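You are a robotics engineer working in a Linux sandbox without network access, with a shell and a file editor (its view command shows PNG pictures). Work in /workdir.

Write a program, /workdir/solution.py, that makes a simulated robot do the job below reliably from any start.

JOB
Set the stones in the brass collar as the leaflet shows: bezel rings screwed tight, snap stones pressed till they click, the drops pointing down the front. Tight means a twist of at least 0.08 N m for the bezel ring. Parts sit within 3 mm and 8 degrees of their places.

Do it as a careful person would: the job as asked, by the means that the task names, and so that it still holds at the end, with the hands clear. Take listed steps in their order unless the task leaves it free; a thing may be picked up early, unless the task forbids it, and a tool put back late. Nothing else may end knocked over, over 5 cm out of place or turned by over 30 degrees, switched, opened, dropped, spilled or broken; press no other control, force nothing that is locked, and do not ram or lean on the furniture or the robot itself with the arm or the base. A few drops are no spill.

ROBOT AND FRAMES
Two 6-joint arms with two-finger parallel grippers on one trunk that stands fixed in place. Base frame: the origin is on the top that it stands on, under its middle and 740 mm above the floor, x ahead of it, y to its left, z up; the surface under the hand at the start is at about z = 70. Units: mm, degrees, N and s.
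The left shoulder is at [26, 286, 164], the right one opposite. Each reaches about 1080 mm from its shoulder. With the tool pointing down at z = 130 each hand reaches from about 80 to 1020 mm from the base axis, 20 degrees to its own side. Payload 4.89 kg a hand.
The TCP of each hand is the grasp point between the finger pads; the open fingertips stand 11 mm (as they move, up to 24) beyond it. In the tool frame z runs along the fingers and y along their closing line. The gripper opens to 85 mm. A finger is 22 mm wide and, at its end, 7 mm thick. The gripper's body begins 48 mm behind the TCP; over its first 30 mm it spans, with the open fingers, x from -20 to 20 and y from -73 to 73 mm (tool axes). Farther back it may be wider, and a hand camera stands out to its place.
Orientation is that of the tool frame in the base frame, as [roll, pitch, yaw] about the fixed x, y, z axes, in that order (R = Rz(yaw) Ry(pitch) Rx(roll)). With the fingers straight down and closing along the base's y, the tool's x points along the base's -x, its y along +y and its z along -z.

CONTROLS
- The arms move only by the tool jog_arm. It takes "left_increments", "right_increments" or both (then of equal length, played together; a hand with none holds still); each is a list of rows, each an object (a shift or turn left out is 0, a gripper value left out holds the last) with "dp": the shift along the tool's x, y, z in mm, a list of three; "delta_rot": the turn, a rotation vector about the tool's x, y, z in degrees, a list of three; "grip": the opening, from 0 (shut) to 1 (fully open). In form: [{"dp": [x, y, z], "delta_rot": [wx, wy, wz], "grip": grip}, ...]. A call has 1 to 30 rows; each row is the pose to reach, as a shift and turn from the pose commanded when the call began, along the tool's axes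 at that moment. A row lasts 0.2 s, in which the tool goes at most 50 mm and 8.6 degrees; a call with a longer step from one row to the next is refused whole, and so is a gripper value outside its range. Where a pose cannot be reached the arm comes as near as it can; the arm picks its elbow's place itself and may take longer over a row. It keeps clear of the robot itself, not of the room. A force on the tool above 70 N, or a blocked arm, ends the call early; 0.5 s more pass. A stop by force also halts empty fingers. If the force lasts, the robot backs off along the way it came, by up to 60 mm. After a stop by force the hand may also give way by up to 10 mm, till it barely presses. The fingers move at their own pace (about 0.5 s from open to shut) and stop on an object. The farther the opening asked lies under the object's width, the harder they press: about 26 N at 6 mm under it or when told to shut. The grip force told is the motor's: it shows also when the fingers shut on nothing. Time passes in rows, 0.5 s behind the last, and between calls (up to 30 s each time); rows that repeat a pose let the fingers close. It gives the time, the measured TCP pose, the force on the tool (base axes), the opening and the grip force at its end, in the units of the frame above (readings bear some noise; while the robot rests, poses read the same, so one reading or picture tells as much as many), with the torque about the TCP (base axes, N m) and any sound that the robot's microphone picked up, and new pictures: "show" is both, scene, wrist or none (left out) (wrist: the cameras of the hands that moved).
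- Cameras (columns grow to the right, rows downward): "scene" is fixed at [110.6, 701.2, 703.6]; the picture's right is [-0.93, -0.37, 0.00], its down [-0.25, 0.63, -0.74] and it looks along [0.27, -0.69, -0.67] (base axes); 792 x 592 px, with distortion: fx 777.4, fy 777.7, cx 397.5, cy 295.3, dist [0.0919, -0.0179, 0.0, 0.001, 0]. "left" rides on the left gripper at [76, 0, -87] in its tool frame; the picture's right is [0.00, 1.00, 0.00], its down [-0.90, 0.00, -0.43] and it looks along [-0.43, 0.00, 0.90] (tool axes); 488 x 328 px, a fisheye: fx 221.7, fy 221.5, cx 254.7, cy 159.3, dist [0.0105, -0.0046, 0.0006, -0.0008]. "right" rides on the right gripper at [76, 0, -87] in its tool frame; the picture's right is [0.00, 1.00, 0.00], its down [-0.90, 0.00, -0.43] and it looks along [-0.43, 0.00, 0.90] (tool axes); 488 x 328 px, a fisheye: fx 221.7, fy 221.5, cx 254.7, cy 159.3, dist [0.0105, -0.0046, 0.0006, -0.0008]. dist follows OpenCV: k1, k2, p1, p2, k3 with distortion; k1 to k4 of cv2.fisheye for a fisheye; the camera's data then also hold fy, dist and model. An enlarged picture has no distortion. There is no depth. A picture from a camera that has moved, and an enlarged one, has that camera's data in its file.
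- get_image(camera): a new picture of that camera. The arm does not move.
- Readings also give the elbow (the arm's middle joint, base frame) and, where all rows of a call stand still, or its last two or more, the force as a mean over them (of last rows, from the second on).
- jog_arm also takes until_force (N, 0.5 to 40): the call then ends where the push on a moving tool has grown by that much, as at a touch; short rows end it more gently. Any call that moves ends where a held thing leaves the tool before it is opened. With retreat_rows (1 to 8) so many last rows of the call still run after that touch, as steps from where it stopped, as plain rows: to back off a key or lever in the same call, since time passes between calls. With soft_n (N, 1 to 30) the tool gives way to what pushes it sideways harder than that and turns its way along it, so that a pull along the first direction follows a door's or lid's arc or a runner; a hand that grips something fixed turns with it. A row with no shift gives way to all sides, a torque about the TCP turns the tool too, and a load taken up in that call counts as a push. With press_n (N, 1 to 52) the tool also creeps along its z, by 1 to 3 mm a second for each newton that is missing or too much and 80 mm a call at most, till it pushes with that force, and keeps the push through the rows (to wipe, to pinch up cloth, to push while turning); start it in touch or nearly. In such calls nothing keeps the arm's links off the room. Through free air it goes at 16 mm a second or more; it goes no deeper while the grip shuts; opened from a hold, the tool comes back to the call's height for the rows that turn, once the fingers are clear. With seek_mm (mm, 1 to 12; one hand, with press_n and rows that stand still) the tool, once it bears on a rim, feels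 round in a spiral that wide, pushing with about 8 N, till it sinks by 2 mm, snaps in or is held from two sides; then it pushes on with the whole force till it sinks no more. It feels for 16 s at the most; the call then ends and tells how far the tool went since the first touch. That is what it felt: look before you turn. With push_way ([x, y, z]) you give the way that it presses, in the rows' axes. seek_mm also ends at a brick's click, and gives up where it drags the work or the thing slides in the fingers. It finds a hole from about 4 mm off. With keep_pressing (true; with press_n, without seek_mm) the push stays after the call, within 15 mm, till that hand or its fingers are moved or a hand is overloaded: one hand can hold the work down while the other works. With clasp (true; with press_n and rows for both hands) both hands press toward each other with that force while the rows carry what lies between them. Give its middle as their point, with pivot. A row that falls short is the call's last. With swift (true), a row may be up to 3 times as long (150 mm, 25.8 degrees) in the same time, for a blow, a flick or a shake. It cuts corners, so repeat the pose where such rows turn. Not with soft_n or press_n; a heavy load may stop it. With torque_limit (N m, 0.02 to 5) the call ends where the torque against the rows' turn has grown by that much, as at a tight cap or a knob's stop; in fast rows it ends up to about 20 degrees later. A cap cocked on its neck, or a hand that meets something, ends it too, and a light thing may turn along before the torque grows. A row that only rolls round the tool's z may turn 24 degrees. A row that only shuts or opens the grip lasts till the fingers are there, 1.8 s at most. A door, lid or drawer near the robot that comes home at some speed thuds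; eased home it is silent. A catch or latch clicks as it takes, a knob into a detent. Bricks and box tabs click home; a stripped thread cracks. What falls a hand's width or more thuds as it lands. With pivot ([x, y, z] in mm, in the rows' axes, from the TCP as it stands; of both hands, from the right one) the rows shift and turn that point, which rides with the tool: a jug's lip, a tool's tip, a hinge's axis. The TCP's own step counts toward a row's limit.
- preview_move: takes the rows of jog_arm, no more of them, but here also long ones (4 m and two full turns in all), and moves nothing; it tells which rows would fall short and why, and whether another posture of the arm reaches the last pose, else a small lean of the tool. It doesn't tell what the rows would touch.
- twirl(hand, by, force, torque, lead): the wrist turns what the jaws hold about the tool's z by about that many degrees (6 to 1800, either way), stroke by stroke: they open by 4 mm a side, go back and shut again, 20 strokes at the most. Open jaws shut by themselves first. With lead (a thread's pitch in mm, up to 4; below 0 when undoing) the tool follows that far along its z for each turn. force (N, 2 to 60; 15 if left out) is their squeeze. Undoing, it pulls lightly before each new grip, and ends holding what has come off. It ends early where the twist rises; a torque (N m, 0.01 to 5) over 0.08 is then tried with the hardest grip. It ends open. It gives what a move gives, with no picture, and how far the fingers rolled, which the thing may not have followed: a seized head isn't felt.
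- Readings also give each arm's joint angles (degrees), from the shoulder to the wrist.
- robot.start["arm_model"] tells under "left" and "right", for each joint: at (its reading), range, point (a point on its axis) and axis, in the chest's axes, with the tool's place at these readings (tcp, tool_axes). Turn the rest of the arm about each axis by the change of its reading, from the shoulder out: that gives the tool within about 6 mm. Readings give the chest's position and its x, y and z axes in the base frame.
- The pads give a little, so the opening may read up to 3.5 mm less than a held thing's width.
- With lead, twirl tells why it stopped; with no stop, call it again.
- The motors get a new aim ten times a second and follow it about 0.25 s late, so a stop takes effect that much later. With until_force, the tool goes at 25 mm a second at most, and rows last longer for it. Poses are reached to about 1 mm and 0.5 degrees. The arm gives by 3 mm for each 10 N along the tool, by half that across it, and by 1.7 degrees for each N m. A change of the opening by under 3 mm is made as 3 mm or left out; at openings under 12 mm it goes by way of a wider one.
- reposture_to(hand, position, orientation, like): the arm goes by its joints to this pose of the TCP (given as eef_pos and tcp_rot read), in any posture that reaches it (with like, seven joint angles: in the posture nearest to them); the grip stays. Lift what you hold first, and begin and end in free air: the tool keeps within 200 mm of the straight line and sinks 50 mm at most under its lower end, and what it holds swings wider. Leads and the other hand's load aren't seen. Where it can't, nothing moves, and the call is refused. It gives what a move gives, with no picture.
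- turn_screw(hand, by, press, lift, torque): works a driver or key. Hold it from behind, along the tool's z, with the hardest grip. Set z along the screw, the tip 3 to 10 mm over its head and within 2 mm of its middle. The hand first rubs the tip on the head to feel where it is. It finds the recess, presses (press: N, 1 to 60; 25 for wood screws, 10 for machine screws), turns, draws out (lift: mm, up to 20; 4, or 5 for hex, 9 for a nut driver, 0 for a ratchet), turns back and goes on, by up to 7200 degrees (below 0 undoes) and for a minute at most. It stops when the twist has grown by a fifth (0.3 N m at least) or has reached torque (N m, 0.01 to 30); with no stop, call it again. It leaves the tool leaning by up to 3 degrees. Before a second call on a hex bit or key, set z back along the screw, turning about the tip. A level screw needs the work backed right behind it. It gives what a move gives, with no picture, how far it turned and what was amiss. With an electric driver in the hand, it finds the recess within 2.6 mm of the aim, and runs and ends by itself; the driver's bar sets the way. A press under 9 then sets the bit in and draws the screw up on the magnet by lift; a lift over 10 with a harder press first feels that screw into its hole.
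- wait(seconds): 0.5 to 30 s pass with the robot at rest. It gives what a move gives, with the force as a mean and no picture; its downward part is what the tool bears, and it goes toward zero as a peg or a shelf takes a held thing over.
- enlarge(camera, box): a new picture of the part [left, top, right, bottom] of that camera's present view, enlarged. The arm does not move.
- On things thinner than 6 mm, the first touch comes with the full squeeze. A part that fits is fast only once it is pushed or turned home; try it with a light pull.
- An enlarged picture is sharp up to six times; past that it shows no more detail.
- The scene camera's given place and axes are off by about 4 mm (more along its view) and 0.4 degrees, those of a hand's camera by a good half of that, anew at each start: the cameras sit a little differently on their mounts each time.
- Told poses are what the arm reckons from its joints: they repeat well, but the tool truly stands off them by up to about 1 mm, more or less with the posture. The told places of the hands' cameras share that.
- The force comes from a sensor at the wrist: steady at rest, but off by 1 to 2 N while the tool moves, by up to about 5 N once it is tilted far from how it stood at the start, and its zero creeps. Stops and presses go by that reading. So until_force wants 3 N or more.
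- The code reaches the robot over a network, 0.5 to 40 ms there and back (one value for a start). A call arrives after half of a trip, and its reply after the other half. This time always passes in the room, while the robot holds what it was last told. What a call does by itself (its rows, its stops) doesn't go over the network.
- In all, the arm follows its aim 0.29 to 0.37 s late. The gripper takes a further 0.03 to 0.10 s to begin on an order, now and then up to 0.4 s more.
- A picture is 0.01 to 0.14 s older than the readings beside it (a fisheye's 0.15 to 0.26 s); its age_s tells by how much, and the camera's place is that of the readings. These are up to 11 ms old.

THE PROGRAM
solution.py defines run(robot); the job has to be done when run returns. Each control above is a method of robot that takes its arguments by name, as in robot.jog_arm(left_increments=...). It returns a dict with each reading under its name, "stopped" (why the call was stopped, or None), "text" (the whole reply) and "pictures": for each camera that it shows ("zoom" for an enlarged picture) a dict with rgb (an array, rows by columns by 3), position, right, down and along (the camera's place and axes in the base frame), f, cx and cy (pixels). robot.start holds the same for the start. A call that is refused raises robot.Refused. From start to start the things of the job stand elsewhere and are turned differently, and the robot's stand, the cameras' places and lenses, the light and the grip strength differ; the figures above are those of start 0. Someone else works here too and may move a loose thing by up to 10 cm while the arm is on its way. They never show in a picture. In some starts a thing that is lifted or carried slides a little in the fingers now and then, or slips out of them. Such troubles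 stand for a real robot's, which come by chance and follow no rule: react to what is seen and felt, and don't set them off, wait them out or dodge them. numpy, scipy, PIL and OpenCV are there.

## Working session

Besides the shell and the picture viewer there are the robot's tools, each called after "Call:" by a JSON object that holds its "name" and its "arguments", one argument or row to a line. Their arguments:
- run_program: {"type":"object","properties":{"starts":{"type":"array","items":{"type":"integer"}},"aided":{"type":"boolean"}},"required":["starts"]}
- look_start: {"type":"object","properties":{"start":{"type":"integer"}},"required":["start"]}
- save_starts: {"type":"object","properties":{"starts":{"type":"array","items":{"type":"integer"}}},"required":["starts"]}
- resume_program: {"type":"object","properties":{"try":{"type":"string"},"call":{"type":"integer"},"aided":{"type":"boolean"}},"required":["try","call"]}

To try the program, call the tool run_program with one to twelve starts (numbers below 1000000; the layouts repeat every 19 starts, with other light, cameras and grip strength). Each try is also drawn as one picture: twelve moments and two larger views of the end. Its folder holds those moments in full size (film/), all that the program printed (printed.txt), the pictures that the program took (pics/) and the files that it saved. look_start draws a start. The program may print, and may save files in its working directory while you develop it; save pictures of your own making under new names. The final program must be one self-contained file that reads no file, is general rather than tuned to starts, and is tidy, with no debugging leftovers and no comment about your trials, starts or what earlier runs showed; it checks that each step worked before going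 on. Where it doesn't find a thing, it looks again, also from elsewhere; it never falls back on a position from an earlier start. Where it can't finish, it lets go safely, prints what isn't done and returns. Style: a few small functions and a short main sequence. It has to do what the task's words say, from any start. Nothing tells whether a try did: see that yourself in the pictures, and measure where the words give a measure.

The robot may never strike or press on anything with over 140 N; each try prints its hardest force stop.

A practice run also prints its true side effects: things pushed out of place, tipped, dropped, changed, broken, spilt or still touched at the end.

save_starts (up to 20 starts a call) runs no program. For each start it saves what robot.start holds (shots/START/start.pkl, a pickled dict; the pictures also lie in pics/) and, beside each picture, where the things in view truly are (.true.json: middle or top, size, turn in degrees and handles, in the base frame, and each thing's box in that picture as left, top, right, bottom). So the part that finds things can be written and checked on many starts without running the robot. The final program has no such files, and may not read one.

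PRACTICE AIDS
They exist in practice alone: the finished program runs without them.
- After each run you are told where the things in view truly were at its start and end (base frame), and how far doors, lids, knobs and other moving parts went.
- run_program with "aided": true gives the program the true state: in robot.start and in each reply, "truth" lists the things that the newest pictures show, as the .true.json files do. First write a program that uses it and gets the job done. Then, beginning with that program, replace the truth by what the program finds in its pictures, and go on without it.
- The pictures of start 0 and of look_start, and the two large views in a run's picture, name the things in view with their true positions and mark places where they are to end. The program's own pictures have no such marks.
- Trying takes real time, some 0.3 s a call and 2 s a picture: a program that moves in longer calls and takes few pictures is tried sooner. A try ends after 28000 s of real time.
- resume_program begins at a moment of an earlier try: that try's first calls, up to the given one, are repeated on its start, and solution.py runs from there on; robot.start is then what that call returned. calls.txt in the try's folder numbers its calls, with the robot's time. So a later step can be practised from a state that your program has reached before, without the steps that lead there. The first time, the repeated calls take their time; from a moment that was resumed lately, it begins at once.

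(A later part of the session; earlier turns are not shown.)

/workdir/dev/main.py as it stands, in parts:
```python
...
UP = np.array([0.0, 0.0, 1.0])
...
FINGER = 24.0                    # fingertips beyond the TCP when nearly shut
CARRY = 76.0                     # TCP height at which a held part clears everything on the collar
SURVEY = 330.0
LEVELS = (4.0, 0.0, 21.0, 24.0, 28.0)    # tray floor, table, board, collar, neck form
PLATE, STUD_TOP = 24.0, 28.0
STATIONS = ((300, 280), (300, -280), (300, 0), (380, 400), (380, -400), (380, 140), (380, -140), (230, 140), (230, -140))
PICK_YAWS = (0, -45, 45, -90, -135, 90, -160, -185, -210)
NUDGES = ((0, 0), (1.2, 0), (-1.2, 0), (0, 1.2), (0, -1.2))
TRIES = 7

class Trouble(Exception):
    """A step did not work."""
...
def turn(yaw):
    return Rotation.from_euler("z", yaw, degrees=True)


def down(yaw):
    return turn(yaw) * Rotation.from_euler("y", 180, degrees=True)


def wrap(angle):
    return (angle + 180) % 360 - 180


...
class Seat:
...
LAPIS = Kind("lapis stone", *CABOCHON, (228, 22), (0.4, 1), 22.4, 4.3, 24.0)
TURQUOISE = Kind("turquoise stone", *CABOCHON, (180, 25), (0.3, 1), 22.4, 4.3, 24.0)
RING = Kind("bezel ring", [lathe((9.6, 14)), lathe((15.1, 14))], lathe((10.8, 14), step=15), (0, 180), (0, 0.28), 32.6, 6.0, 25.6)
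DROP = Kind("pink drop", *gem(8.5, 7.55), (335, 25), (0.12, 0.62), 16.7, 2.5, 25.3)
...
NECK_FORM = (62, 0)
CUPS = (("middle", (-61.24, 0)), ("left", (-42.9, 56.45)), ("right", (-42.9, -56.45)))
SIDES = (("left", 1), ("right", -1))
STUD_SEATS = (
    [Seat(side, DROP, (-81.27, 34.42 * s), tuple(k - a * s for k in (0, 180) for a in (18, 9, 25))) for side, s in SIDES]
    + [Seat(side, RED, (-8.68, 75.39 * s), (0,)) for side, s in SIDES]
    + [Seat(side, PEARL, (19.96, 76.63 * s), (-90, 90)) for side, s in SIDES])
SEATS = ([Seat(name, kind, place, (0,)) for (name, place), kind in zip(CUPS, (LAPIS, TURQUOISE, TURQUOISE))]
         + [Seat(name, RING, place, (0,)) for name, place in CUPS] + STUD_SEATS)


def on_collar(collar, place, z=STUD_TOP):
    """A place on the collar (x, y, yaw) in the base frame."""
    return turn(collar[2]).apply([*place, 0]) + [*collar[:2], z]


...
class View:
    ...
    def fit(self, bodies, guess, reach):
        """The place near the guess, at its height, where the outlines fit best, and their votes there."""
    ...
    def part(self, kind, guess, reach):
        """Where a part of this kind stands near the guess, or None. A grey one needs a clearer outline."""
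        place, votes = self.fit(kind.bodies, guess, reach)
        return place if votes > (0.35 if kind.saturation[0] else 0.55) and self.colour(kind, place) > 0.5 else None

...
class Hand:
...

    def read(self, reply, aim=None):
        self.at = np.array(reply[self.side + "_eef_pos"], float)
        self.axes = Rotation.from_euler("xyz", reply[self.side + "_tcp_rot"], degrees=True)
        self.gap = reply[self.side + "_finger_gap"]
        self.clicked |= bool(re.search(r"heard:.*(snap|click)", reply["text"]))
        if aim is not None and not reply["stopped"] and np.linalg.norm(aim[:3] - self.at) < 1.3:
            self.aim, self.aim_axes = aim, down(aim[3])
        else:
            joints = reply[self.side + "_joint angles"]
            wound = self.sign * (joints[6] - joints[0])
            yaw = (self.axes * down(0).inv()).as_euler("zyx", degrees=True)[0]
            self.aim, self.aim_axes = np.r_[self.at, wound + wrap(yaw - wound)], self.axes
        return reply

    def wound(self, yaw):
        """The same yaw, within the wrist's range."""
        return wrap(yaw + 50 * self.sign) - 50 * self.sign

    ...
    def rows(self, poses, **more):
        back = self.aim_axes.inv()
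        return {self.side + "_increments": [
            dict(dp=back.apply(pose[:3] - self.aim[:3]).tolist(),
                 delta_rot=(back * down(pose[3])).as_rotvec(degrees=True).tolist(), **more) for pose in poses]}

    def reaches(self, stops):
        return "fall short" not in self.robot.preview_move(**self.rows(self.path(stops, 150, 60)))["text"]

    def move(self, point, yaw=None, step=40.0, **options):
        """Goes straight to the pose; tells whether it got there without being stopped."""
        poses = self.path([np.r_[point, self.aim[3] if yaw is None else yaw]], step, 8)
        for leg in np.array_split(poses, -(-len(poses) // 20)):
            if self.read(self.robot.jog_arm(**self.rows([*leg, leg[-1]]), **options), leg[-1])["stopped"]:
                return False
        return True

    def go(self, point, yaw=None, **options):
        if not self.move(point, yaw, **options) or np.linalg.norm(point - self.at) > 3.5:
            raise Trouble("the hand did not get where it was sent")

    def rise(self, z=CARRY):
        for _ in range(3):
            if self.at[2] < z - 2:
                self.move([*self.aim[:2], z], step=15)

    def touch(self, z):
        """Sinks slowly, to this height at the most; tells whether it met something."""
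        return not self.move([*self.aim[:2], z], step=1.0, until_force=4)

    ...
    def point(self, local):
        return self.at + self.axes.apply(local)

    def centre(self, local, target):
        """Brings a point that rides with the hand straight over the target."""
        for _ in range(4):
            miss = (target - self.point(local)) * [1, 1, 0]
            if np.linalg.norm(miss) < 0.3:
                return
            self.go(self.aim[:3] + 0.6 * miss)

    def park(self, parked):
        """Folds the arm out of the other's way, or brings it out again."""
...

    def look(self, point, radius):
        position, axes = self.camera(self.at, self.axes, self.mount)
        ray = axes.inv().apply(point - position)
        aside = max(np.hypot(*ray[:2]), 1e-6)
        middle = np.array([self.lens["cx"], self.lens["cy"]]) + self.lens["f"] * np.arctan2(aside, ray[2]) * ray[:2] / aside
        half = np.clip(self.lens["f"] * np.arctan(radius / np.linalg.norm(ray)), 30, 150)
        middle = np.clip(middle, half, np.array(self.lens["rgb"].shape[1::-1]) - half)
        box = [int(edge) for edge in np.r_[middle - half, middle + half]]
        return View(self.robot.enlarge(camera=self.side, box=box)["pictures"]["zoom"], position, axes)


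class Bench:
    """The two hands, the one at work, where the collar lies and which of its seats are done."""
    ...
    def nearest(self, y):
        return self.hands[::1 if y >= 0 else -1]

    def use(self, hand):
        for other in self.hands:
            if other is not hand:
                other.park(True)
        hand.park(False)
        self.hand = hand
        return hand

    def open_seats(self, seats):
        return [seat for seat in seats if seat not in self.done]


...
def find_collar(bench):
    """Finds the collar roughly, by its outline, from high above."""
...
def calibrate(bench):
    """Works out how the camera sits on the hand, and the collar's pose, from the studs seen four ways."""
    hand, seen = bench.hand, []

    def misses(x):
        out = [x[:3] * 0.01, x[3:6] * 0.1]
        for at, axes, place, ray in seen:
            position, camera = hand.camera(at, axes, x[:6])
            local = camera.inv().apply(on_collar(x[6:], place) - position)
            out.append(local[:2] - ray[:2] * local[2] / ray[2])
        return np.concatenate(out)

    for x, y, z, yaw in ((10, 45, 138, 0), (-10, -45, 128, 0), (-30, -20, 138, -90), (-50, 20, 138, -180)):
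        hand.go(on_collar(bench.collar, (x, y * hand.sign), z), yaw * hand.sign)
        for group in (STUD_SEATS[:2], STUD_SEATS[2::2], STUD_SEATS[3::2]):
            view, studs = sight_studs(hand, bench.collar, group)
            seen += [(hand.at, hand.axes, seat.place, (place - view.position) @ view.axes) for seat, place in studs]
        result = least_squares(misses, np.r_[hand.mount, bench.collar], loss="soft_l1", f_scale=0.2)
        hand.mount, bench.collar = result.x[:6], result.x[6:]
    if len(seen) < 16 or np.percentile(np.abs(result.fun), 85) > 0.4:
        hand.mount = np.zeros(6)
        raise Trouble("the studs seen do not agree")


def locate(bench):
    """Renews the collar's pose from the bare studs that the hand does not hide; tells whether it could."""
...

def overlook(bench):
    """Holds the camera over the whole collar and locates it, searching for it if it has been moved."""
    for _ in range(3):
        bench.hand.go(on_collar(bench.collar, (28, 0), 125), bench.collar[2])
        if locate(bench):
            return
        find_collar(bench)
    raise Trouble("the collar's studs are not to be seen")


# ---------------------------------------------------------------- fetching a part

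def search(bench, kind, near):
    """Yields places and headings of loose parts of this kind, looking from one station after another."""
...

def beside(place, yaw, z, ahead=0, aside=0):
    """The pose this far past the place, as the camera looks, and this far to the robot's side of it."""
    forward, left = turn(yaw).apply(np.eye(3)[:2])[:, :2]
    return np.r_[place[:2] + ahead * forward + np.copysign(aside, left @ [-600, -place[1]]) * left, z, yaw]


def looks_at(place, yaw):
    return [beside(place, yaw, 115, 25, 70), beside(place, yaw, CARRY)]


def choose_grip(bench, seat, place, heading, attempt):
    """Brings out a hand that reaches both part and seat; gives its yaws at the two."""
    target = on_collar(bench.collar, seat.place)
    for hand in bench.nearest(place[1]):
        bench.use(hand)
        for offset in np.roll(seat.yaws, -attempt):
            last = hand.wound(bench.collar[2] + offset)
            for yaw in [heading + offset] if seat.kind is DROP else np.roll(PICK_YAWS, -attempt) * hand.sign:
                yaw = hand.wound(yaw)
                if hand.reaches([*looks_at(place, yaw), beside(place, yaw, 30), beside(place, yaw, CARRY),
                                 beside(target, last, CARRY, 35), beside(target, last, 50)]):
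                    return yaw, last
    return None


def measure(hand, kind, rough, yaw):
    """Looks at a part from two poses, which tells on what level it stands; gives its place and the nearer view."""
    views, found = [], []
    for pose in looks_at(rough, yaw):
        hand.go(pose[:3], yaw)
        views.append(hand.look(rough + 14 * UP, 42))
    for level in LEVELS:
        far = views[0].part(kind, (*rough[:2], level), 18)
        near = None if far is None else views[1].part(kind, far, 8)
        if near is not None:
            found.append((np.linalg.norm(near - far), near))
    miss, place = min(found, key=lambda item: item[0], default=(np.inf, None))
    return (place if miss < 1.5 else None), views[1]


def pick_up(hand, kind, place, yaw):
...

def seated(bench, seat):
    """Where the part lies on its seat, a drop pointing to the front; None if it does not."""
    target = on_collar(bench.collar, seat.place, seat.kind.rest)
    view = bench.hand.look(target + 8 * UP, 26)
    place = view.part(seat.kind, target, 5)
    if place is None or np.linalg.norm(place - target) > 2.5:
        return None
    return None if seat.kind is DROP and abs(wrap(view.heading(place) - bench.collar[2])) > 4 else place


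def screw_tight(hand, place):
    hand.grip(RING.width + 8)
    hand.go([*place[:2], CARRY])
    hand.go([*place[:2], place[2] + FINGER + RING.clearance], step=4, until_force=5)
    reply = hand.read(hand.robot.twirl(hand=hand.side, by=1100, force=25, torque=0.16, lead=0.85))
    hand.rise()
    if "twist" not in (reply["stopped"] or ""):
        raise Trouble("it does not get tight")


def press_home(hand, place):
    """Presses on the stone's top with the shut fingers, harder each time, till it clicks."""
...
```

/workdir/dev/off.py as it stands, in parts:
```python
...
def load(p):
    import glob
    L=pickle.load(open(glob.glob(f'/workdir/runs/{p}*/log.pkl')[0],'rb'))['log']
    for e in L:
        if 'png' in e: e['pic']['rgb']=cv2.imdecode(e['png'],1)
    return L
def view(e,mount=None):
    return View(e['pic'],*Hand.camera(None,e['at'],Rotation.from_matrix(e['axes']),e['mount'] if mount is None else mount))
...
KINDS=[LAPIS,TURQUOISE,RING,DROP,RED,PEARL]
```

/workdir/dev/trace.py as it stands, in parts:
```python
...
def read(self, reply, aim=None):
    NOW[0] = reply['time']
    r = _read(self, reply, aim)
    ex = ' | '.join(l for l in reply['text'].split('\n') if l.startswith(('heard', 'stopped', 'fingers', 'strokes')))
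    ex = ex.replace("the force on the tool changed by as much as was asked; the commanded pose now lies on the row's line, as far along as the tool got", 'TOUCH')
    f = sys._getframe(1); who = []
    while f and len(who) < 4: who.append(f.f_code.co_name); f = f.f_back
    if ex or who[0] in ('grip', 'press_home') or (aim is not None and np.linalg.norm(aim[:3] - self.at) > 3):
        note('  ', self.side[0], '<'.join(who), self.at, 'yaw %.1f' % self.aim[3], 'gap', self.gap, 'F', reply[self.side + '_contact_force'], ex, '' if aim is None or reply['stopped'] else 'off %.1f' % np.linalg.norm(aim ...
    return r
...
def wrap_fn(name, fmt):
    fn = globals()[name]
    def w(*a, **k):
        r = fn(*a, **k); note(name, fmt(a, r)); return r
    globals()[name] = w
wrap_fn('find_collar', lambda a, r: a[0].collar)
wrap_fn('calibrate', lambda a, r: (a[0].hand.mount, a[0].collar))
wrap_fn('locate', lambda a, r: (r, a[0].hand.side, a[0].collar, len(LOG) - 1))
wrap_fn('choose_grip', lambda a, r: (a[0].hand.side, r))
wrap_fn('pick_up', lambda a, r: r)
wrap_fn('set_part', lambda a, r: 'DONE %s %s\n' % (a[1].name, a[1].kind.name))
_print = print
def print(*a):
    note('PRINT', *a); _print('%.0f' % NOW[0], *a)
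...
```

```bash
cd /workdir/dev; cat > t8.py <<'EOF'
from off import *
from multiprocessing import Pool
K={k.name:k for k in KINDS}
def one(e):
    v=view(e); k=K[e['kind']]
    p4,s=v.fit(k.bodies,(*e['rough'][:2],4),8)
    p0,s0=v.fit(k.bodies,(*p4[:2],0),6)
    return dict(kind=e['kind'],rough=tuple(e['rough']),j=e['j'],k=e['k'],p4=p4,p0=p0,s=s,s0=s0,creep=e['creep'])
R={}
for s in (121,122,123):
    L=[e for e in load(f'020_start{s}') if 'kind' in e]
    with Pool(8) as P: R[s]=P.map(one,L)
pickle.dump(R,open('t8.pkl','wb'))
for j in range(6):
    c=np.array([r['creep'] for s in R for r in R[s] if r['j']==j and r['k']==1]); 
    d=np.array([b['p4']-a['p4'] for s in R for a,b in zip(R[s][::2],R[s][1::2]) if a['j']==j])
    print(j,'creep max',np.abs(c).max(0),'pic diff rms',np.sqrt((d**2).mean(0)),'max',np.abs(d).max(0))
for k in (0,1):
  for a,b in ((0,1),(2,3),(4,3),(5,3)):
    out={}
    for s in R:
        for rough in set(r['rough'] for r in R[s]):
            A=[r for r in R[s] if r['rough']==rough and r['j']==a and r['k']==k]; B=[r for r in R[s] if r['rough']==rough and r['j']==b and r['k']==k]
            if not A or not B: continue
            A,B=A[0],B[0]; d4=(A['p4']-B['p4'])[:2]; d0=(A['p0']-B['p0'])[:2]; g=(d4-d0)/4
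            h=4-d4@g/(g@g); res=np.linalg.norm(d4+(h-4)*g)
            out.setdefault(A['kind'][:4],[]).append((h,res))
    al=np.array(sum(out.values(),[]))
    print('k',k,(a,b),'n',len(al),'mean %.2f sd %.2f min %.1f max %.1f res max %.2f'%(al[:,0].mean(),al[:,0].std(),al[:,0].min(),al[:,0].max(),al[:,1].max()),{n:np.round(np.mean(v,0)[0],1) for n,v in sorted(out.items())})
EOF
nproc; time python t8.py
```

```text
2
0 creep max [0.3 0.2 0.2] pic diff rms [0.17 0.26 0.  ] max [0.46 0.54 0.  ]
1 creep max [0.2 0.2 0.1] pic diff rms [0.16 0.19 0.  ] max [0.34 0.68 0.  ]
2 creep max [0.8 0.6 0.2] pic diff rms [0.21 0.28 0.  ] max [0.68 0.72 0.  ]
3 creep max [0.4 0.7 0.2] pic diff rms [0.18 0.13 0.  ] max [0.5  0.28 0.  ]
4 creep max [0.3 0.8 0.2] pic diff rms [0.27 0.31 0.  ] max [1.02 0.54 0.  ]
5 creep max [0.3 0.2 0.1] pic diff rms [0.17 0.16 0.  ] max [0.5  0.46 0.  ]
k 0 (0, 1) n 24 mean 3.84 sd 0.84 min 2.2 max 5.9 res max 0.69 {'beze': np.float64(3.2), 'lapi': np.float64(3.4), 'pear': np.float64(4.9), 'pink': np.float64(3.4), 'red ': np.float64(3.8), 'turq': np.float64(4.2)}
k 0 (2, 3) n 24 mean 3.85 sd 0.70 min 2.0 max 5.0 res max 0.79 {'beze': np.float64(3.5), 'lapi': np.float64(3.7), 'pear': np.float64(4.1), 'pink': np.float64(3.7), 'red ': np.float64(3.9), 'turq': np.float64(4.3)}
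k 0 (4, 3) n 23 mean 3.30 sd 0.86 min 1.0 max 4.8 res max 0.78 {'beze': np.float64(2.7), 'lapi': np.float64(3.3), 'pear': np.float64(3.7), 'pink': np.float64(3.6), 'red ': np.float64(3.4), 'turq': np.float64(3.6)}
k 0 (5, 3) n 23 mean 4.05 sd 0.57 min 2.9 max 5.2 res max 0.75 {'beze': np.float64(3.7), 'lapi': np.float64(3.7), 'pear': np.float64(4.3), 'pink': np.float64(3.9), 'red ': np.float64(4.2), 'turq': np.float64(4.4)}
k 1 (0, 1) n 24 mean 4.43 sd 0.53 min 3.1 max 5.5 res max 0.75 {'beze': np.float64(3.7), 'lapi': np.float64(4.6), 'pear': np.float64(5.0), 'pink': np.float64(4.4), 'red ': np.float64(4.5), 'turq': np.float64(4.6)}
k 1 (2, 3) n 24 mean 4.25 sd 0.44 min 3.3 max 5.0 res max 0.66 {'beze': np.float64(4.0), 'lapi': np.float64(4.5), 'pear': np.float64(4.6), 'pink': np.float64(4.0), 'red ': np.float64(4.4), 'turq': np.float64(4.1)}
k 1 (4, 3) n 23 mean 4.06 sd 0.63 min 2.8 max 5.0 res max 0.60 {'beze': np.float64(3.4), 'lapi': np.float64(4.4), 'pear': np.float64(4.4), 'pink': np.float64(4.3), 'red ': np.float64(4.2), 'turq': np.float64(4.1)}
k 1 (5, 3) n 23 mean 4.10 sd 0.39 min 3.1 max 4.9 res max 0.55 {'beze': np.float64(3.8), 'lapi': np.float64(4.2), 'pear': np.float64(4.2), 'pink': np.float64(3.9), 'red ': np.float64(4.1), 'turq': np.float64(4.5)}
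real	0m19.609s
user	0m33.115s
sys	0m2.993s
```

```bash
cd /workdir; ls shots; ls shots/11 shots/11/pics; python - <<'EOF'
import json,glob
for s in range(19):
    things={}
    for f in glob.glob(f'/workdir/shots/{s}/pics/*.true.json'):
        d=json.load(open(f))
        for t in (d if isinstance(d,list) else d.get('things',d.get('truth',[]))):
            things[(t['name'],tuple(t.get('middle',t.get('top'))))]=t
    print(s,[(n,[int(x) for x in p],t.get('size')) for (n,p),t in things.items() if not any(w in n for w in ('stone','ring')) or 'tray' in n])
EOF
```

```text
0
1
10
11
12
13
14
15
16
17
18
2
3
4
5
6
7
8
9
shots/11:
pics
start.pkl

shots/11/pics:
000_left.json
000_left.png
000_left.true.json
000_right.json
000_right.png
000_right.true.json
000_scene.json
000_scene.png
000_scene.true.jsonTraceback (most recent call last):
  File "<stdin>", line 7, in <module>
TypeError: 'NoneType' object is not iterable
```

```bash
cd /workdir; head -c 700 shots/11/pics/000_scene.true.json; echo; python - <<'EOF'
import json,glob
for s in range(19):
    things={}
    for f in glob.glob(f'/workdir/shots/{s}/pics/*.true.json'):
        d=json.load(open(f))
        if isinstance(d,dict): d=[v for v in d.values() if isinstance(v,list)][0] if any(isinstance(v,list) for v in d.values()) else []
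        for t in d or []:
            if not isinstance(t,dict): continue
            p=t.get('middle') or t.get('top')
            things[(t['name'],tuple(p or ()))]=t
    print(s,[(n[:7],[int(x) for x in p]) for (n,p),t in sorted(things.items()) if not any(w in n for w in ('stone','ring')) or 'tray' in n])
EOF
```

```text
{"time_s": 0.0, "things": [{"name": "turquoise stone", "centre": [152.0, 134.0, 12.0], "size": [23.0, 23.0, 15.0], "yaw": -103.0, "tilt": 0, "foot_top_z": [4.0, 19.0], "box": [379, 465, 398, 485]}, {"name": "lapis stone", "centre": [228.0, 219.0, 12.0], "size": [23.0, 23.0, 15.0], "yaw": -103.0, "tilt": 0, "foot_top_z": [4.0, 19.0], "box": [292, 508, 314, 530]}, {"name": "turquoise stone", "centre": [164.0, 183.0, 12.0], "size": [23.0, 23.0, 15.0], "yaw": -103.0, "tilt": 0, "foot_top_z": [4.0, 19.0], "box": [359, 493, 377, 512]}, {"name": "bezel ring", "centre": [284.0, 211.0, 11.0], "size": [33.0, 33.0, 14.0], "yaw": -103.0, "tilt": 0, "foot_top_z": [4.0, 18.0], "box": [241, 490, 273, 521]}
0 [('leaflet', []), ('stone t', [])]
1 [('brass c', []), ('leaflet', []), ('setting', [])]
2 [('brass c', []), ('leaflet', []), ('stone t', [])]
3 [('leaflet', []), ('stone t', [])]
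4 [('brass c', []), ('leaflet', [])]
5 [('leaflet', []), ('stone t', [])]
6 [('brass c', []), ('leaflet', []), ('stone t', [])]
7 [('leaflet', []), ('stone t', [])]
8 [('leaflet', []), ('stone t', [])]
9 [('leaflet', []), ('stone t', [])]
10 [('leaflet', []), ('stone t', [])]
11 [('leaflet', []), ('stone t', [])]
12 [('brass c', []), ('leaflet', []), ('setting', [])]
13 [('brass c', []), ('leaflet', []), ('setting', [])]
14 [('leaflet', []), ('setting', []), ('stone t', [])]
15 [('brass c', []), ('leaflet', []), ('setting', [])]
16 [('brass c', []), ('leaflet', []), ('setting', [])]
17 [('brass c', []), ('leaflet', []), ('stone t', [])]
18 [('leaflet', []), ('stone t', [])]
```

View /workdir/shots/11/pics/000_scene.png

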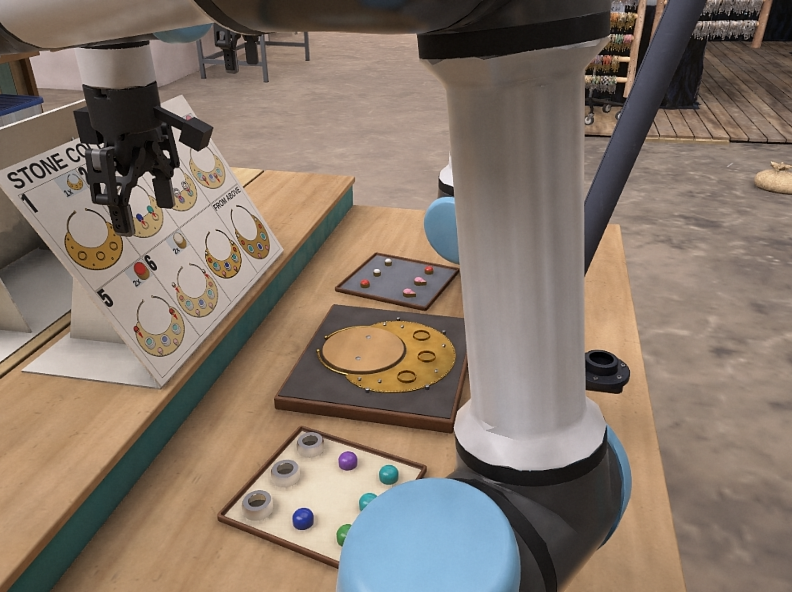

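```bash
cd /workdir; python - <<'EOF'
import re,glob,numpy as np
D={}
for f in sorted(glob.glob('runs/018*/trace.txt')):
    for l in open(f):
        m=re.search(r'part #\d+ (lower_onto|seated) (\w+).*d \[(.*?)\] votes (\S+) col (\S+)',l)
        if m and 'NONE' not in l: D.setdefault((m[1],m[2]),[]).append([*map(float,m[3].split()),float(m[4]),float(m[5])])
for k,v in sorted(D.items()):
    v=np.array(v); n=np.hypot(v[:,0],v[:,1]); print(k,len(v),'|d| mean %.2f max %.2f'%(n.mean(),n.max()),'votes %.2f-%.2f col>=%.2f'%(v[:,2].min(),v[:,2].max(),v[:,3].min()))
EOF
grep -h "twist" runs/018_start116/trace.txt | cut -c1-420 | head -2; grep -n "PRINT" -B12 runs/018_start117/trace.txt | cut -c1-220 | head -40
```

```text
('lower_onto', 'bezel') 18 |d| mean 0.29 max 0.71 votes 0.92-1.41 col>=1.00
('lower_onto', 'lapis') 6 |d| mean 0.59 max 0.78 votes 0.75-0.94 col>=0.83
('lower_onto', 'pearl') 10 |d| mean 0.26 max 0.48 votes 0.69-1.01 col>=0.62
('lower_onto', 'pink') 12 |d| mean 0.35 max 0.57 votes 0.47-1.02 col>=0.83
('lower_onto', 'red') 11 |d| mean 0.20 max 0.44 votes 0.94-1.38 col>=0.96
('lower_onto', 'turquoise') 12 |d| mean 0.38 max 0.72 votes 0.83-1.14 col>=0.96
('seated', 'bezel') 18 |d| mean 0.39 max 0.85 votes 1.17-1.48 col>=1.00
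('seated', 'lapis') 6 |d| mean 0.52 max 0.95 votes 0.90-1.04 col>=0.92
('seated', 'pearl') 10 |d| mean 0.63 max 1.69 votes 0.76-0.94 col>=0.88
('seated', 'pink') 12 |d| mean 0.56 max 1.18 votes 0.45-0.76 col>=0.96
('seated', 'red') 11 |d| mean 0.56 max 1.07 votes 0.70-1.00 col>=0.92
('seated', 'turquoise') 12 |d| mean 0.55 max 0.93 votes 0.79-0.95 col>=0.96
 256.9    l screw_tight<set_part<w<run [247.7 -49.1  54.6] yaw -142.3 gap 49.6 F [0.1, -0.4, 0.4] fingers rolled: 705.0 | strokes: 6 | stopped: the twist at the wrist rose to the torque asked for 
 370.1    l screw_tight<set_part<w<run [269.3   7.4  53.9] yaw -129.0 gap 48.8 F [0.2, -0.6, 0.2] fingers rolled: 677.0 | strokes: 6 | stopped: the twist at the wrist rose to the torque asked for 
12-  66.5    part #28 measure lapis stone [367.63 259.45  21.  ] d [-4.37 -8.55] votes 0.64 col 0.96  
13-  66.5    part #29 measure lapis stone [363.19 266.09  21.  ] d [-4.44  6.64] votes 0.60 col 0.88  
14-  66.5    part #28 measure lapis stone [366.87 258.19  24.  ] d [-5.13 -9.81] votes 0.60 col 1.00  
15-  66.5    part #29 measure lapis stone [361.75 265.77  24.  ] d [-5.12  7.58] votes 0.55 col 0.79  
16-  66.5    part #28 measure lapis stone [364.94 257.15  28.  ] d [ -7.06 -10.85] votes 0.57 col 0.96  
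17-  66.5    part #29 measure lapis stone [359.85 265.49  28.  ] d [-5.08  8.34] votes 0.52 col 0.71  
18-  68.9    l grip<pick_up<w<fetch [372.  267.9  76. ] yaw 0.0 gap 33.3 F [-0.4, -0.2, -0.4]  off 0.1
19-  74.6    l grip<pick_up<w<fetch [373.3 267.1  32.6] yaw 0.0 gap 22.8 F [-0.4, 0.1, 0.5]  off 0.4
20-  76.1 pick_up [ 0.21 -0.   28.6 ]
21-  79.8 locate (True, 'left', array([310.05, -50.21,  -0.01]), 30)
22-  79.8    part #31 lower_onto lapis stone [283.46 -50.34  47.  ] d [0.66 0.06] votes 0.94 col 1.00  
23-  81.2    l move<go<lower_onto<set_part [248.3 -50.5  75.5] yaw -0.3 gap 0.0 F [0.3, 0.7, -0.7] stopped in row 2 (left hand): the held thing left the tool; the commanded pose is now the measured one 
24:  81.2 PRINT middle lapis stone: the hand did not get where it was sent
--
135- 348.3 locate (True, 'left', array([310.47, -49.55,  -2.42]), 64)
136- 351.6    peaks #65 bezel ring [([434.0, 166.0], 0.83, 1.0)]
137- 351.6 choose_grip ('left', (np.int64(0), np.float64(-2.4200517846661285)))
138- 356.9    part #66 measure bezel ring [437.47 165.64   4.  ] d [ 3.47 -0.36] votes 1.42 col 1.00  
139- 356.9    part #67 measure bezel ring [436.53 166.42   4.  ] d [-0.94  0.78] votes 1.34 col 1.00  
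140- 356.9    part #66 measure bezel ring [438.59 166.72   0.  ] d [4.59 0.72] votes 0.89 col 1.00  
141- 356.9    part #67 measure bezel ring [438.77 166.9    0.  ] d [0.18 0.18] votes 0.77 col 1.00  
142- 356.9    part #66 measure bezel ring [431.79 158.26  21.  ] d [-2.21 -7.74] votes 0.55 col 1.00  NONE
143- 356.9    part #66 measure bezel ring [430.71 157.13  24.  ] d [-3.29 -8.87] votes 0.49 col 1.00  NONE
144- 356.9    part #66 measure bezel ring [429.23 153.18  28.  ] d [ -4.77 -12.82] votes 0.47 col 0.79  NONE
145- 359.4    l grip<pick_up<w<fetch [434.2 165.8  75.9] yaw 0.0 gap 43.5 F [0.2, 0.5, -0.6]  off 0.3
146- 363.8    l move<go<pick_up<w [438.7 167.   30.9] yaw -0.0 gap 43.5 F [0.0, 1.0, -0.4] stopped in row 13 (left hand): TOUCH 
147: 363.8 PRINT right bezel ring: the hand did not get where it was sent
--
257- 636.2 locate (True, 'right', array([310.43, -50.08,  -1.92]), 97)
258- 638.9    peaks #98 red stone [([194.0, -390.0], 1.04, 0.88)]
259- 646.7 choose_grip ('left', None)
260- 649.3    peaks #99 red stone [([308.0, 26.0], 1.03, 0.83)]
261- 652.9    peaks #100 red stone []
262- 662.3    peaks #101 red stone [([196.0, -390.0], 1.03, 0.88)]
263- 670.8 choose_grip ('left', None)
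264- 679.1    peaks #102 red stone [([310.0, 36.0], 1.06, 0.83)]
265- 682.1    peaks #103 red stone [([304.0, 34.0], 0.73, 0.83)]
266- 692.3    peaks #104 red stone [([312.0, 18.0], 0.83, 0.83)]
267- 695.4    peaks #105 red stone [([306.0, 20.0], 0.93, 0.92)]
268- 698.9    peaks #106 red stone []
```

```bash
cd /workdir/dev; grep -h "twist" ../runs/01[78]*/trace.txt | grep -o "rolled: [0-9.]*" | tr '\n' ' '; python - <<'EOF'
s=open('main.py').read()
def rep(a,b,n=1):
    global s
    assert s.count(a)>=1,a
    assert n==0 or s.count(a)==n,(a,s.count(a))
    s=s.replace(a,b)
rep('import re\nfrom dataclasses','import re\nfrom collections import Counter\nfrom dataclasses')
rep('PICK_YAWS = (0, -45, 45, -90, -135, 90, -160, -185, -210)\n','PICK_YAWS = (0, -45, 45, -90, -135, 90, -160, -110, -185, -150, -210)\nSIDE_LOOKS = ((25, 70), (25, -70), (-30, 80), (-30, -80))\n')
rep('TRIES = 7','TRIES = 8')
rep('''STUD_SEATS = (
''','''STONE_SEATS = [Seat(name, kind, place, (0,)) for (name, place), kind in zip(CUPS, (LAPIS, TURQUOISE, TURQUOISE))]
RING_SEATS = [Seat(name, RING, place, (0,)) for name, place in CUPS]
STUD_SEATS = (
''')
rep('''SEATS = ([Seat(name, kind, place, (0,)) for (name, place), kind in zip(CUPS, (LAPIS, TURQUOISE, TURQUOISE))]
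         + [Seat(name, RING, place, (0,)) for name, place in CUPS] + STUD_SEATS)
''','''SEATS = STONE_SEATS + RING_SEATS + STUD_SEATS
STONE_UNDER = dict(zip(RING_SEATS, STONE_SEATS))
''')
rep('''    def read(self, reply, aim=None):
        self.at =''','''    def sense(self, reply):
        self.at =''')
rep('''        self.gap = reply[self.side + "_finger_gap"]
        self.clicked |= bool(re.search(r"heard:.*(snap|click)", reply["text"]))
        if aim is not None and not reply["stopped"] and''','''        self.gap, self.stopped = reply[self.side + "_finger_gap"], reply["stopped"] or ""
        self.clicked |= bool(re.search(r"heard:.*(snap|click)", reply["text"]))

    def read(self, reply, aim=None):
        """Takes in the reply to a move; the aim is the one given, or the measured pose if that was not reached."""
        self.sense(reply)
        if aim is not None and not self.stopped and''')
rep('''raise Trouble("the hand did not get where it was sent")''','''raise Trouble(self.stopped or "the hand did not get where it was sent")''')
rep('''    def look(self, point, radius):
''','''    def look(self, point, radius):
        """Lets the arm come to rest and takes an enlarged picture of what lies round the point."""
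        self.sense(self.robot.wait(seconds=0.5))
''')
rep('''        hand.go(on_collar(bench.collar, (x, y * hand.sign), z), yaw * hand.sign)''','''        hand.move(on_collar(bench.collar, (x, y * hand.sign), z), yaw * hand.sign)''')
a=s.index('def overlook(bench):'); b=s.index('# ---------------------------------------------------------------- fetching')
s=s[:a]+'''def seated(bench, seat):
    """Where the part lies on its seat, a drop pointing to the front; None if it does not."""
    target = on_collar(bench.collar, seat.place, seat.kind.rest)
    view = bench.hand.look(target + 8 * UP, 26)
    place = view.part(seat.kind, target, 5)
    if place is None or np.linalg.norm(place - target) > 2.5:
        return None
    return None if seat.kind is DROP and abs(wrap(view.heading(place) - bench.collar[2])) > 4 else place


def overlook(bench):
    """Holds the camera over the whole collar and makes sure of its place, by its studs or else by its rings."""
    for _ in range(3):
        bench.hand.go(on_collar(bench.collar, (28, 0), 125), bench.collar[2])
        if locate(bench) or all(seated(bench, seat) is not None for seat in RING_SEATS):
            return
        find_collar(bench)
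    raise Trouble("the collar's studs are not to be seen")


'''+s[b:]
a=s.index('def beside(place'); 
s=s[:a]+'''def beside(place, yaw, z, ahead=0, aside=0):
    """The pose this far past the place, as the camera looks, and this far to the robot's side of it."""
    forward, left = turn(yaw).apply(np.eye(3)[:2])[:, :2]
    return np.r_[place[:2] + ahead * forward + aside * np.copysign(1, left @ [-600, -place[1]]) * left, z, yaw]


def choose_grip(bench, seat, place, heading, attempt):
    """Brings out a hand that reaches both part and seat; gives its yaw at the part and its yaw against the collar.

    A drop that cannot be taken so as to point to the front is taken in any way, to be set down and taken anew.
    """
    target = on_collar(bench.collar, seat.place)
    for aligned in (True, False) if seat.kind is DROP else (False,):
        for hand in bench.nearest(place[1]):
            bench.use(hand)
            for offset in np.roll(seat.yaws, -attempt):
                last = hand.wound(bench.collar[2] + offset)
                for yaw in map(hand.wound, [heading + offset] if aligned else np.roll(PICK_YAWS, -attempt) * hand.sign):
                    if hand.reaches([*(beside(place, yaw, z) for z in (HOVER, 28, CARRY)),
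                                     beside(target, last, CARRY, 35), beside(target, last, 50)]):
                        return yaw, offset
    return None


def measure(hand, kind, rough, yaw):
    """Looks at a part from two poses, which tells on what level it stands; gives its place and the nearer view."""
    above, views, found = beside(rough, yaw, CARRY), [], []
    sides = (beside(rough, yaw, HOVER, *shift) for shift in SIDE_LOOKS)
    hand.grip(kind.width + 11)
    for pose in next((side for side in sides if hand.reaches([side, above])), beside(rough, yaw, HOVER)), above:
        hand.go(pose[:3], yaw)
        views.append(hand.look(rough + 14 * UP, 42))
    for level in LEVELS:
        far = views[0].part(kind, (*rough[:2], level), 18)
        near = None if far is None else views[1].part(kind, far, 8)
        if near is not None:
            found.append((np.linalg.norm(near - far), near))
    miss, place = min(found, key=lambda item: item[0], default=(np.inf, None))
    return (place if miss < 2.5 else None), views[1]


def close_on(hand, kind, place, yaw=None):
    """Comes down round the part and grips it."""
    hand.grip(kind.width + 11)
    hand.go([*place[:2], CARRY], yaw)
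    hand.go([*place[:2], place[2] + FINGER + kind.clearance], step=4, until_force=5)
    hand.centre(np.zeros(3), place)
    hand.grip(0)
    if abs(hand.gap - kind.width) > 2:
        hand.grip(kind.width + 11)
        raise Trouble("the fingers did not close on it")


def pick_up(hand, kind, place, yaw):
    """Grips the part and lifts it; gives the middle of its foot in the tool frame."""
    close_on(hand, kind, place, yaw)
    hand.holding = True
    foot = hand.axes.inv().apply(place - hand.at) * [1, 0, 1]
    hand.go([*hand.aim[:2], CARRY], step=15)
    return foot


def fetch(bench, seat, near, attempt):
    """Finds a part for the seat and takes it; gives its foot in the tool frame and the hand's yaw against the collar."""
    kind = seat.kind
    for rough, heading in search(bench, kind, near):
        grip = choose_grip(bench, seat, rough, heading, attempt)
        if grip is None:
            continue
        yaw, offset = grip
        place, view = measure(bench.hand, kind, rough, yaw)
        if place is None:
            continue
        twist = wrap(view.heading(place) - heading) if kind is DROP else 0
        if abs(twist) < 20:
            return pick_up(bench.hand, kind, place, yaw + twist), offset
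    raise Trouble("none is to be seen within reach")


# ---------------------------------------------------------------- setting a part

def check_hold(hand, kind, foot, offset):
    """Looks at the held part; gives its foot and the hand's yaw against the collar as they have to be now."""
    view = hand.look(hand.point(foot) + 8 * UP, 24)
    held = view.part(kind, hand.point(foot), 6)
    if held is None or np.linalg.norm(held - hand.point(foot)) > 1.4:
        raise Trouble("it has slid in the fingers")
    slant = wrap(hand.aim[3] - view.heading(held) - offset) if kind is DROP else 0
    if abs(slant) > 8:
        raise Trouble("it points the wrong way in the fingers")
    return hand.axes.inv().apply(held - hand.at), offset + slant


def lower_onto(bench, seat, foot, offset):
    """Carries the held part to its seat and lowers it till it lies in it."""
    hand, kind = bench.hand, seat.kind
    hand.clicked = False
    for nudge in NUDGES:
        yaw = hand.wound(bench.collar[2] + offset)
        hand.go(beside(on_collar(bench.collar, seat.place), yaw, CARRY, 35)[:3], yaw, step=25)
        if not locate(bench):
            overlook(bench)
        if kind is RING and seated(bench, STONE_UNDER[seat]) is None:
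            bench.done.remove(STONE_UNDER[seat])
            raise Trouble("its stone is no longer in the cup")
        foot, offset = check_hold(hand, kind, foot, offset)
        target, yaw = on_collar(bench.collar, np.add(seat.place, nudge)), hand.wound(bench.collar[2] + offset)
        hand.go([*(target - down(yaw).apply(foot))[:2], CARRY], yaw)
        if hand.move([*hand.aim[:2], STUD_TOP + 3 + foot[2]], step=4, until_force=4):
            hand.centre(foot, target)
            if hand.touch(kind.rest - 3 + foot[2]) and abs(hand.point(foot)[2] - kind.rest) < 1.4:
                return
        if hand.clicked:
            return
        hand.rise()
    raise Trouble("it does not go into its seat")


def let_go(hand, kind):
    hand.grip(kind.width + 7)
    hand.holding = False
    hand.rise()


def screw_tight(hand, place):
    """Screws the ring down till it is tight. One that binds early is turned back and started again."""
    close_on(hand, RING, place)
    turned = 0
    for _ in range(3):
        turned += hand.read(hand.robot.twirl(hand=hand.side, by=1100, force=25, torque=0.16, lead=PITCH))["fingers rolled"]
        if "twist" in hand.stopped:
            if turned > 450:
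                let_go(hand, RING)
                return
            hand.read(hand.robot.twirl(hand=hand.side, by=-turned - 120, force=60))
            turned = 0
    raise Trouble("it does not get tight")


def press_home(hand, place):
    """Presses on the stone's top with the shut fingers, harder each time, till it clicks."""
    hand.grip(0)
    hand.go([*place[:2], 66])
    hand.centre(np.zeros(3), place)
    if hand.touch(57):
        for force in (24, 36, 50):
            if not hand.clicked:
                hand.read(hand.robot.jog_arm(**hand.rows([hand.aim] * 8), press_n=force))
    hand.rise()
    if not hand.clicked:
        raise Trouble("it does not click")


def put_aside(bench, kind):
    """Sets what the hand still holds down on the neck form."""
    hand = bench.hand
    if hand.holding and hand.gap > kind.width / 2:
        hand.rise()
        hand.move(on_collar(bench.collar, NECK_FORM, CARRY), step=25)
        hand.touch(FINGER)
    let_go(hand, kind)


def set_part(bench, seat, attempt):
    """Brings a part to the seat, unless an earlier attempt has left one there, and fastens it."""
    near = bench.hand.at if attempt else (300, -280 if seat in STUD_SEATS else 280)
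    overlook(bench)
    place = seated(bench, seat) if attempt else None
    if place is None:
        lower_onto(bench, seat, *fetch(bench, seat, near, attempt))
        let_go(bench.hand, seat.kind)
        place = seated(bench, seat)
    if place is None:
        raise Trouble("it does not lie on its seat")
    if seat in RING_SEATS:
        screw_tight(bench.hand, place)
    elif seat in STUD_SEATS:
        press_home(bench.hand, place)
    bench.done.add(seat)


# ---------------------------------------------------------------- the job

def prepare(bench):
    """Draws both hands back from the shelf, then finds the collar and sets up each hand's camera on it."""
    for hand in bench.hands:
        hand.move([min(hand.at[0], 380), *hand.at[1:]], 0)
    for hand in bench.hands[::-1]:
        bench.use(hand)
        for _ in range(3):
            find_collar(bench)
            if calibrate(bench):
                break
        else:
            raise Trouble("the collar's studs are not to be seen")


def fill_seats(bench):
    """Fills the seats in their order, starting afresh on one whenever a step goes wrong."""
    attempts = Counter()
    while seats := bench.open_seats(SEATS):
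        seat = seats[0]
        if attempts[seat] == TRIES:
            raise Trouble(f"giving up on the {seat.name} {seat.kind.name}")
        try:
            set_part(bench, seat, attempts[seat])
        except Trouble as trouble:
            print(f"{seat.name} {seat.kind.name}: {trouble}")
            put_aside(bench, seat.kind)
        attempts[seat] += 1


def run(robot):
    bench = Bench(robot)
    try:
        prepare(bench)
        fill_seats(bench)
    except (Trouble, robot.Refused) as trouble:
        print(f"Stopped: {trouble}")
        if bench.hand.holding:
            put_aside(bench, bench.open_seats(SEATS)[0].kind)
    bench.hand.park(True)
    for seat in bench.open_seats(SEATS):
        print(f"Not done: {seat.name} {seat.kind.name}")
'''
rep('''    if len(seen) < 16 or np.percentile(np.abs(result.fun), 85) > 0.4:
        hand.mount = np.zeros(6)
        raise Trouble("the studs seen do not agree")
''','''    agree = len(seen) >= 16 and np.percentile(np.abs(result.fun), 85) < 0.4
    if not agree:
        hand.mount = np.zeros(6)
    return agree
''')
rep('SURVEY = 330.0\n','HOVER, SURVEY = 115.0, 330.0     # TCP heights for a closer look and for a wide one\n')
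rep('PLATE, STUD_TOP = 24.0, 28.0\n','PLATE, STUD_TOP = 24.0, 28.0\nPITCH = 0.85\n')
open('main.py','w').write(s)

t=open('trace.py').read()
t=t.replace("who[0] in ('grip', 'press_home')","who[0] in ('grip', 'press_home', 'screw_tight')")
t=t.replace("wrap_fn('pick_up', lambda a, r: r)","wrap_fn('pick_up', lambda a, r: r)\nwrap_fn('measure', lambda a, r: r[0])\nwrap_fn('check_hold', lambda a, r: r)")
t=t.replace("wrap_fn('calibrate', lambda a, r: (a[0].hand.mount, a[0].collar))","wrap_fn('calibrate', lambda a, r: (r, a[0].hand.mount, a[0].collar))")
open('trace.py','w').write(t)
EOF
python -c "import main"; cd ..; cat dev/main.py dev/trace.py > solution.py; grep -n "fingers rolled" dev/*.py | head
```

```text
rolled: 685.0 rolled: 690.0 rolled: 684.0 rolled: 689.0 rolled: 688.0 rolled: 689.0 rolled: 691.0 rolled: 690.0 rolled: 706.0 rolled: 705.0 rolled: 677.0 rolled: 693.0 rolled: 688.0 rolled: 688.0 rolled: 688.0 rolled: 685.0 rolled: 734.0 rolled: 685.0 rolled: 693.0 rolled: 677.0 rolled: 693.0 rolled: 686.0 rolled: 727.0 rolled: 686.0 dev/main.py:578:        turned += hand.read(hand.robot.twirl(hand=hand.side, by=1100, force=25, torque=0.16, lead=PITCH))["fingers rolled"]
```

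```bash
cd /workdir; cat > solution.py <<'EOF'
def run(robot):
    r = robot.twirl(hand="left", by=-60, force=60)
    print({k: v for k, v in r.items() if not k.startswith(("left", "right", "chest", "pictures", "text"))})
    r = robot.wait(seconds=0.5)
    print({k: v for k, v in r.items() if not k.startswith(("left", "right", "chest", "pictures", "text"))})
EOF
```

```text
(no output)
```

Call:
{"name": "run_program", "arguments": {
  "starts": [1]
}}

```text
start 1: the program ran to its end; ended at 4 s after 2 calls; force stops 0; side effects: none; picture: runs/021_start1/film.png
truly, at the start (base frame, mm): turquoise stone middle [169.0, 170.0, 12.0], turned -93.0 degrees; lapis stone middle [230.0, 267.0, 12.0], turned -93.0 degrees; turquoise stone middle [172.0, 220.0, 12.0], turned -93.0 degrees; bezel ring middle [286.0, 269.0, 11.0], turned -93.0 degrees; bezel ring middle [283.0, 214.0, 11.0], turned -93.0 degrees; bezel ring middle [279.0, 159.0, 11.0], turned -93.0 degrees; pink drop snap stone middle [241.0, -244.0, 10.0], turned -90.0 degrees; pink drop snap stone middle [240.0, -294.0, 10.0], turned -90.0 degrees; red snap stone middle [244.0, -344.0, 10.0], turned -90.0 degrees; red snap stone middle [329.0, -244.0, 10.0], turned -90.0 degrees; pearl snap stone middle [329.0, -294.0, 10.0], turned -90.0 degrees; pearl snap stone middle [329.0, -344.0, 10.0], turned -90.0 degrees; leaflet middle [632.0, -59.0, 203.0], turned -90.0 degrees; setting tray middle [284.0, -294.0, 5.0], turned -90.0 degrees; brass collar middle [310.0, -50.0, 25.0], turned -90.0 degrees; leaflet middle [873.0, -50.0, 203.0], turned 90.0 degrees
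truly, at the end (base frame, mm): turquoise stone middle [169.0, 170.0, 12.0], turned -93.0 degrees; lapis stone middle [230.0, 267.0, 12.0], turned -93.0 degrees; turquoise stone middle [172.0, 220.0, 12.0], turned -93.0 degrees; bezel ring middle [286.0, 269.0, 11.0], turned -93.0 degrees; bezel ring middle [283.0, 214.0, 11.0], turned -93.0 degrees; bezel ring middle [279.0, 159.0, 11.0], turned -93.0 degrees; pink drop snap stone middle [241.0, -244.0, 10.0], turned -90.0 degrees; pink drop snap stone middle [240.0, -294.0, 10.0], turned -90.0 degrees; red snap stone middle [244.0, -344.0, 10.0], turned -90.0 degrees; red snap stone middle [329.0, -244.0, 10.0], turned -90.0 degrees; pearl snap stone middle [329.0, -294.0, 10.0], turned -90.0 degrees; pearl snap stone middle [329.0, -344.0, 10.0], turned -90.0 degrees; leaflet middle [632.0, -59.0, 203.0], turned -90.0 degrees; setting tray middle [284.0, -294.0, 5.0], turned -90.0 degrees; brass collar middle [310.0, -50.0, 25.0], turned -90.0 degrees; leaflet middle [873.0, -50.0, 203.0], turned 90.0 degrees
{'stopped': 'the jaws are shut, and hold nothing', 'time': 2.8, 'fingers rolled': 0.0, 'strokes': 0}
{'stopped': None, 'time': 3.9}
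```

```bash
cd /workdir; cat dev/main.py dev/trace.py > solution.py
```

```text
(no output)
```

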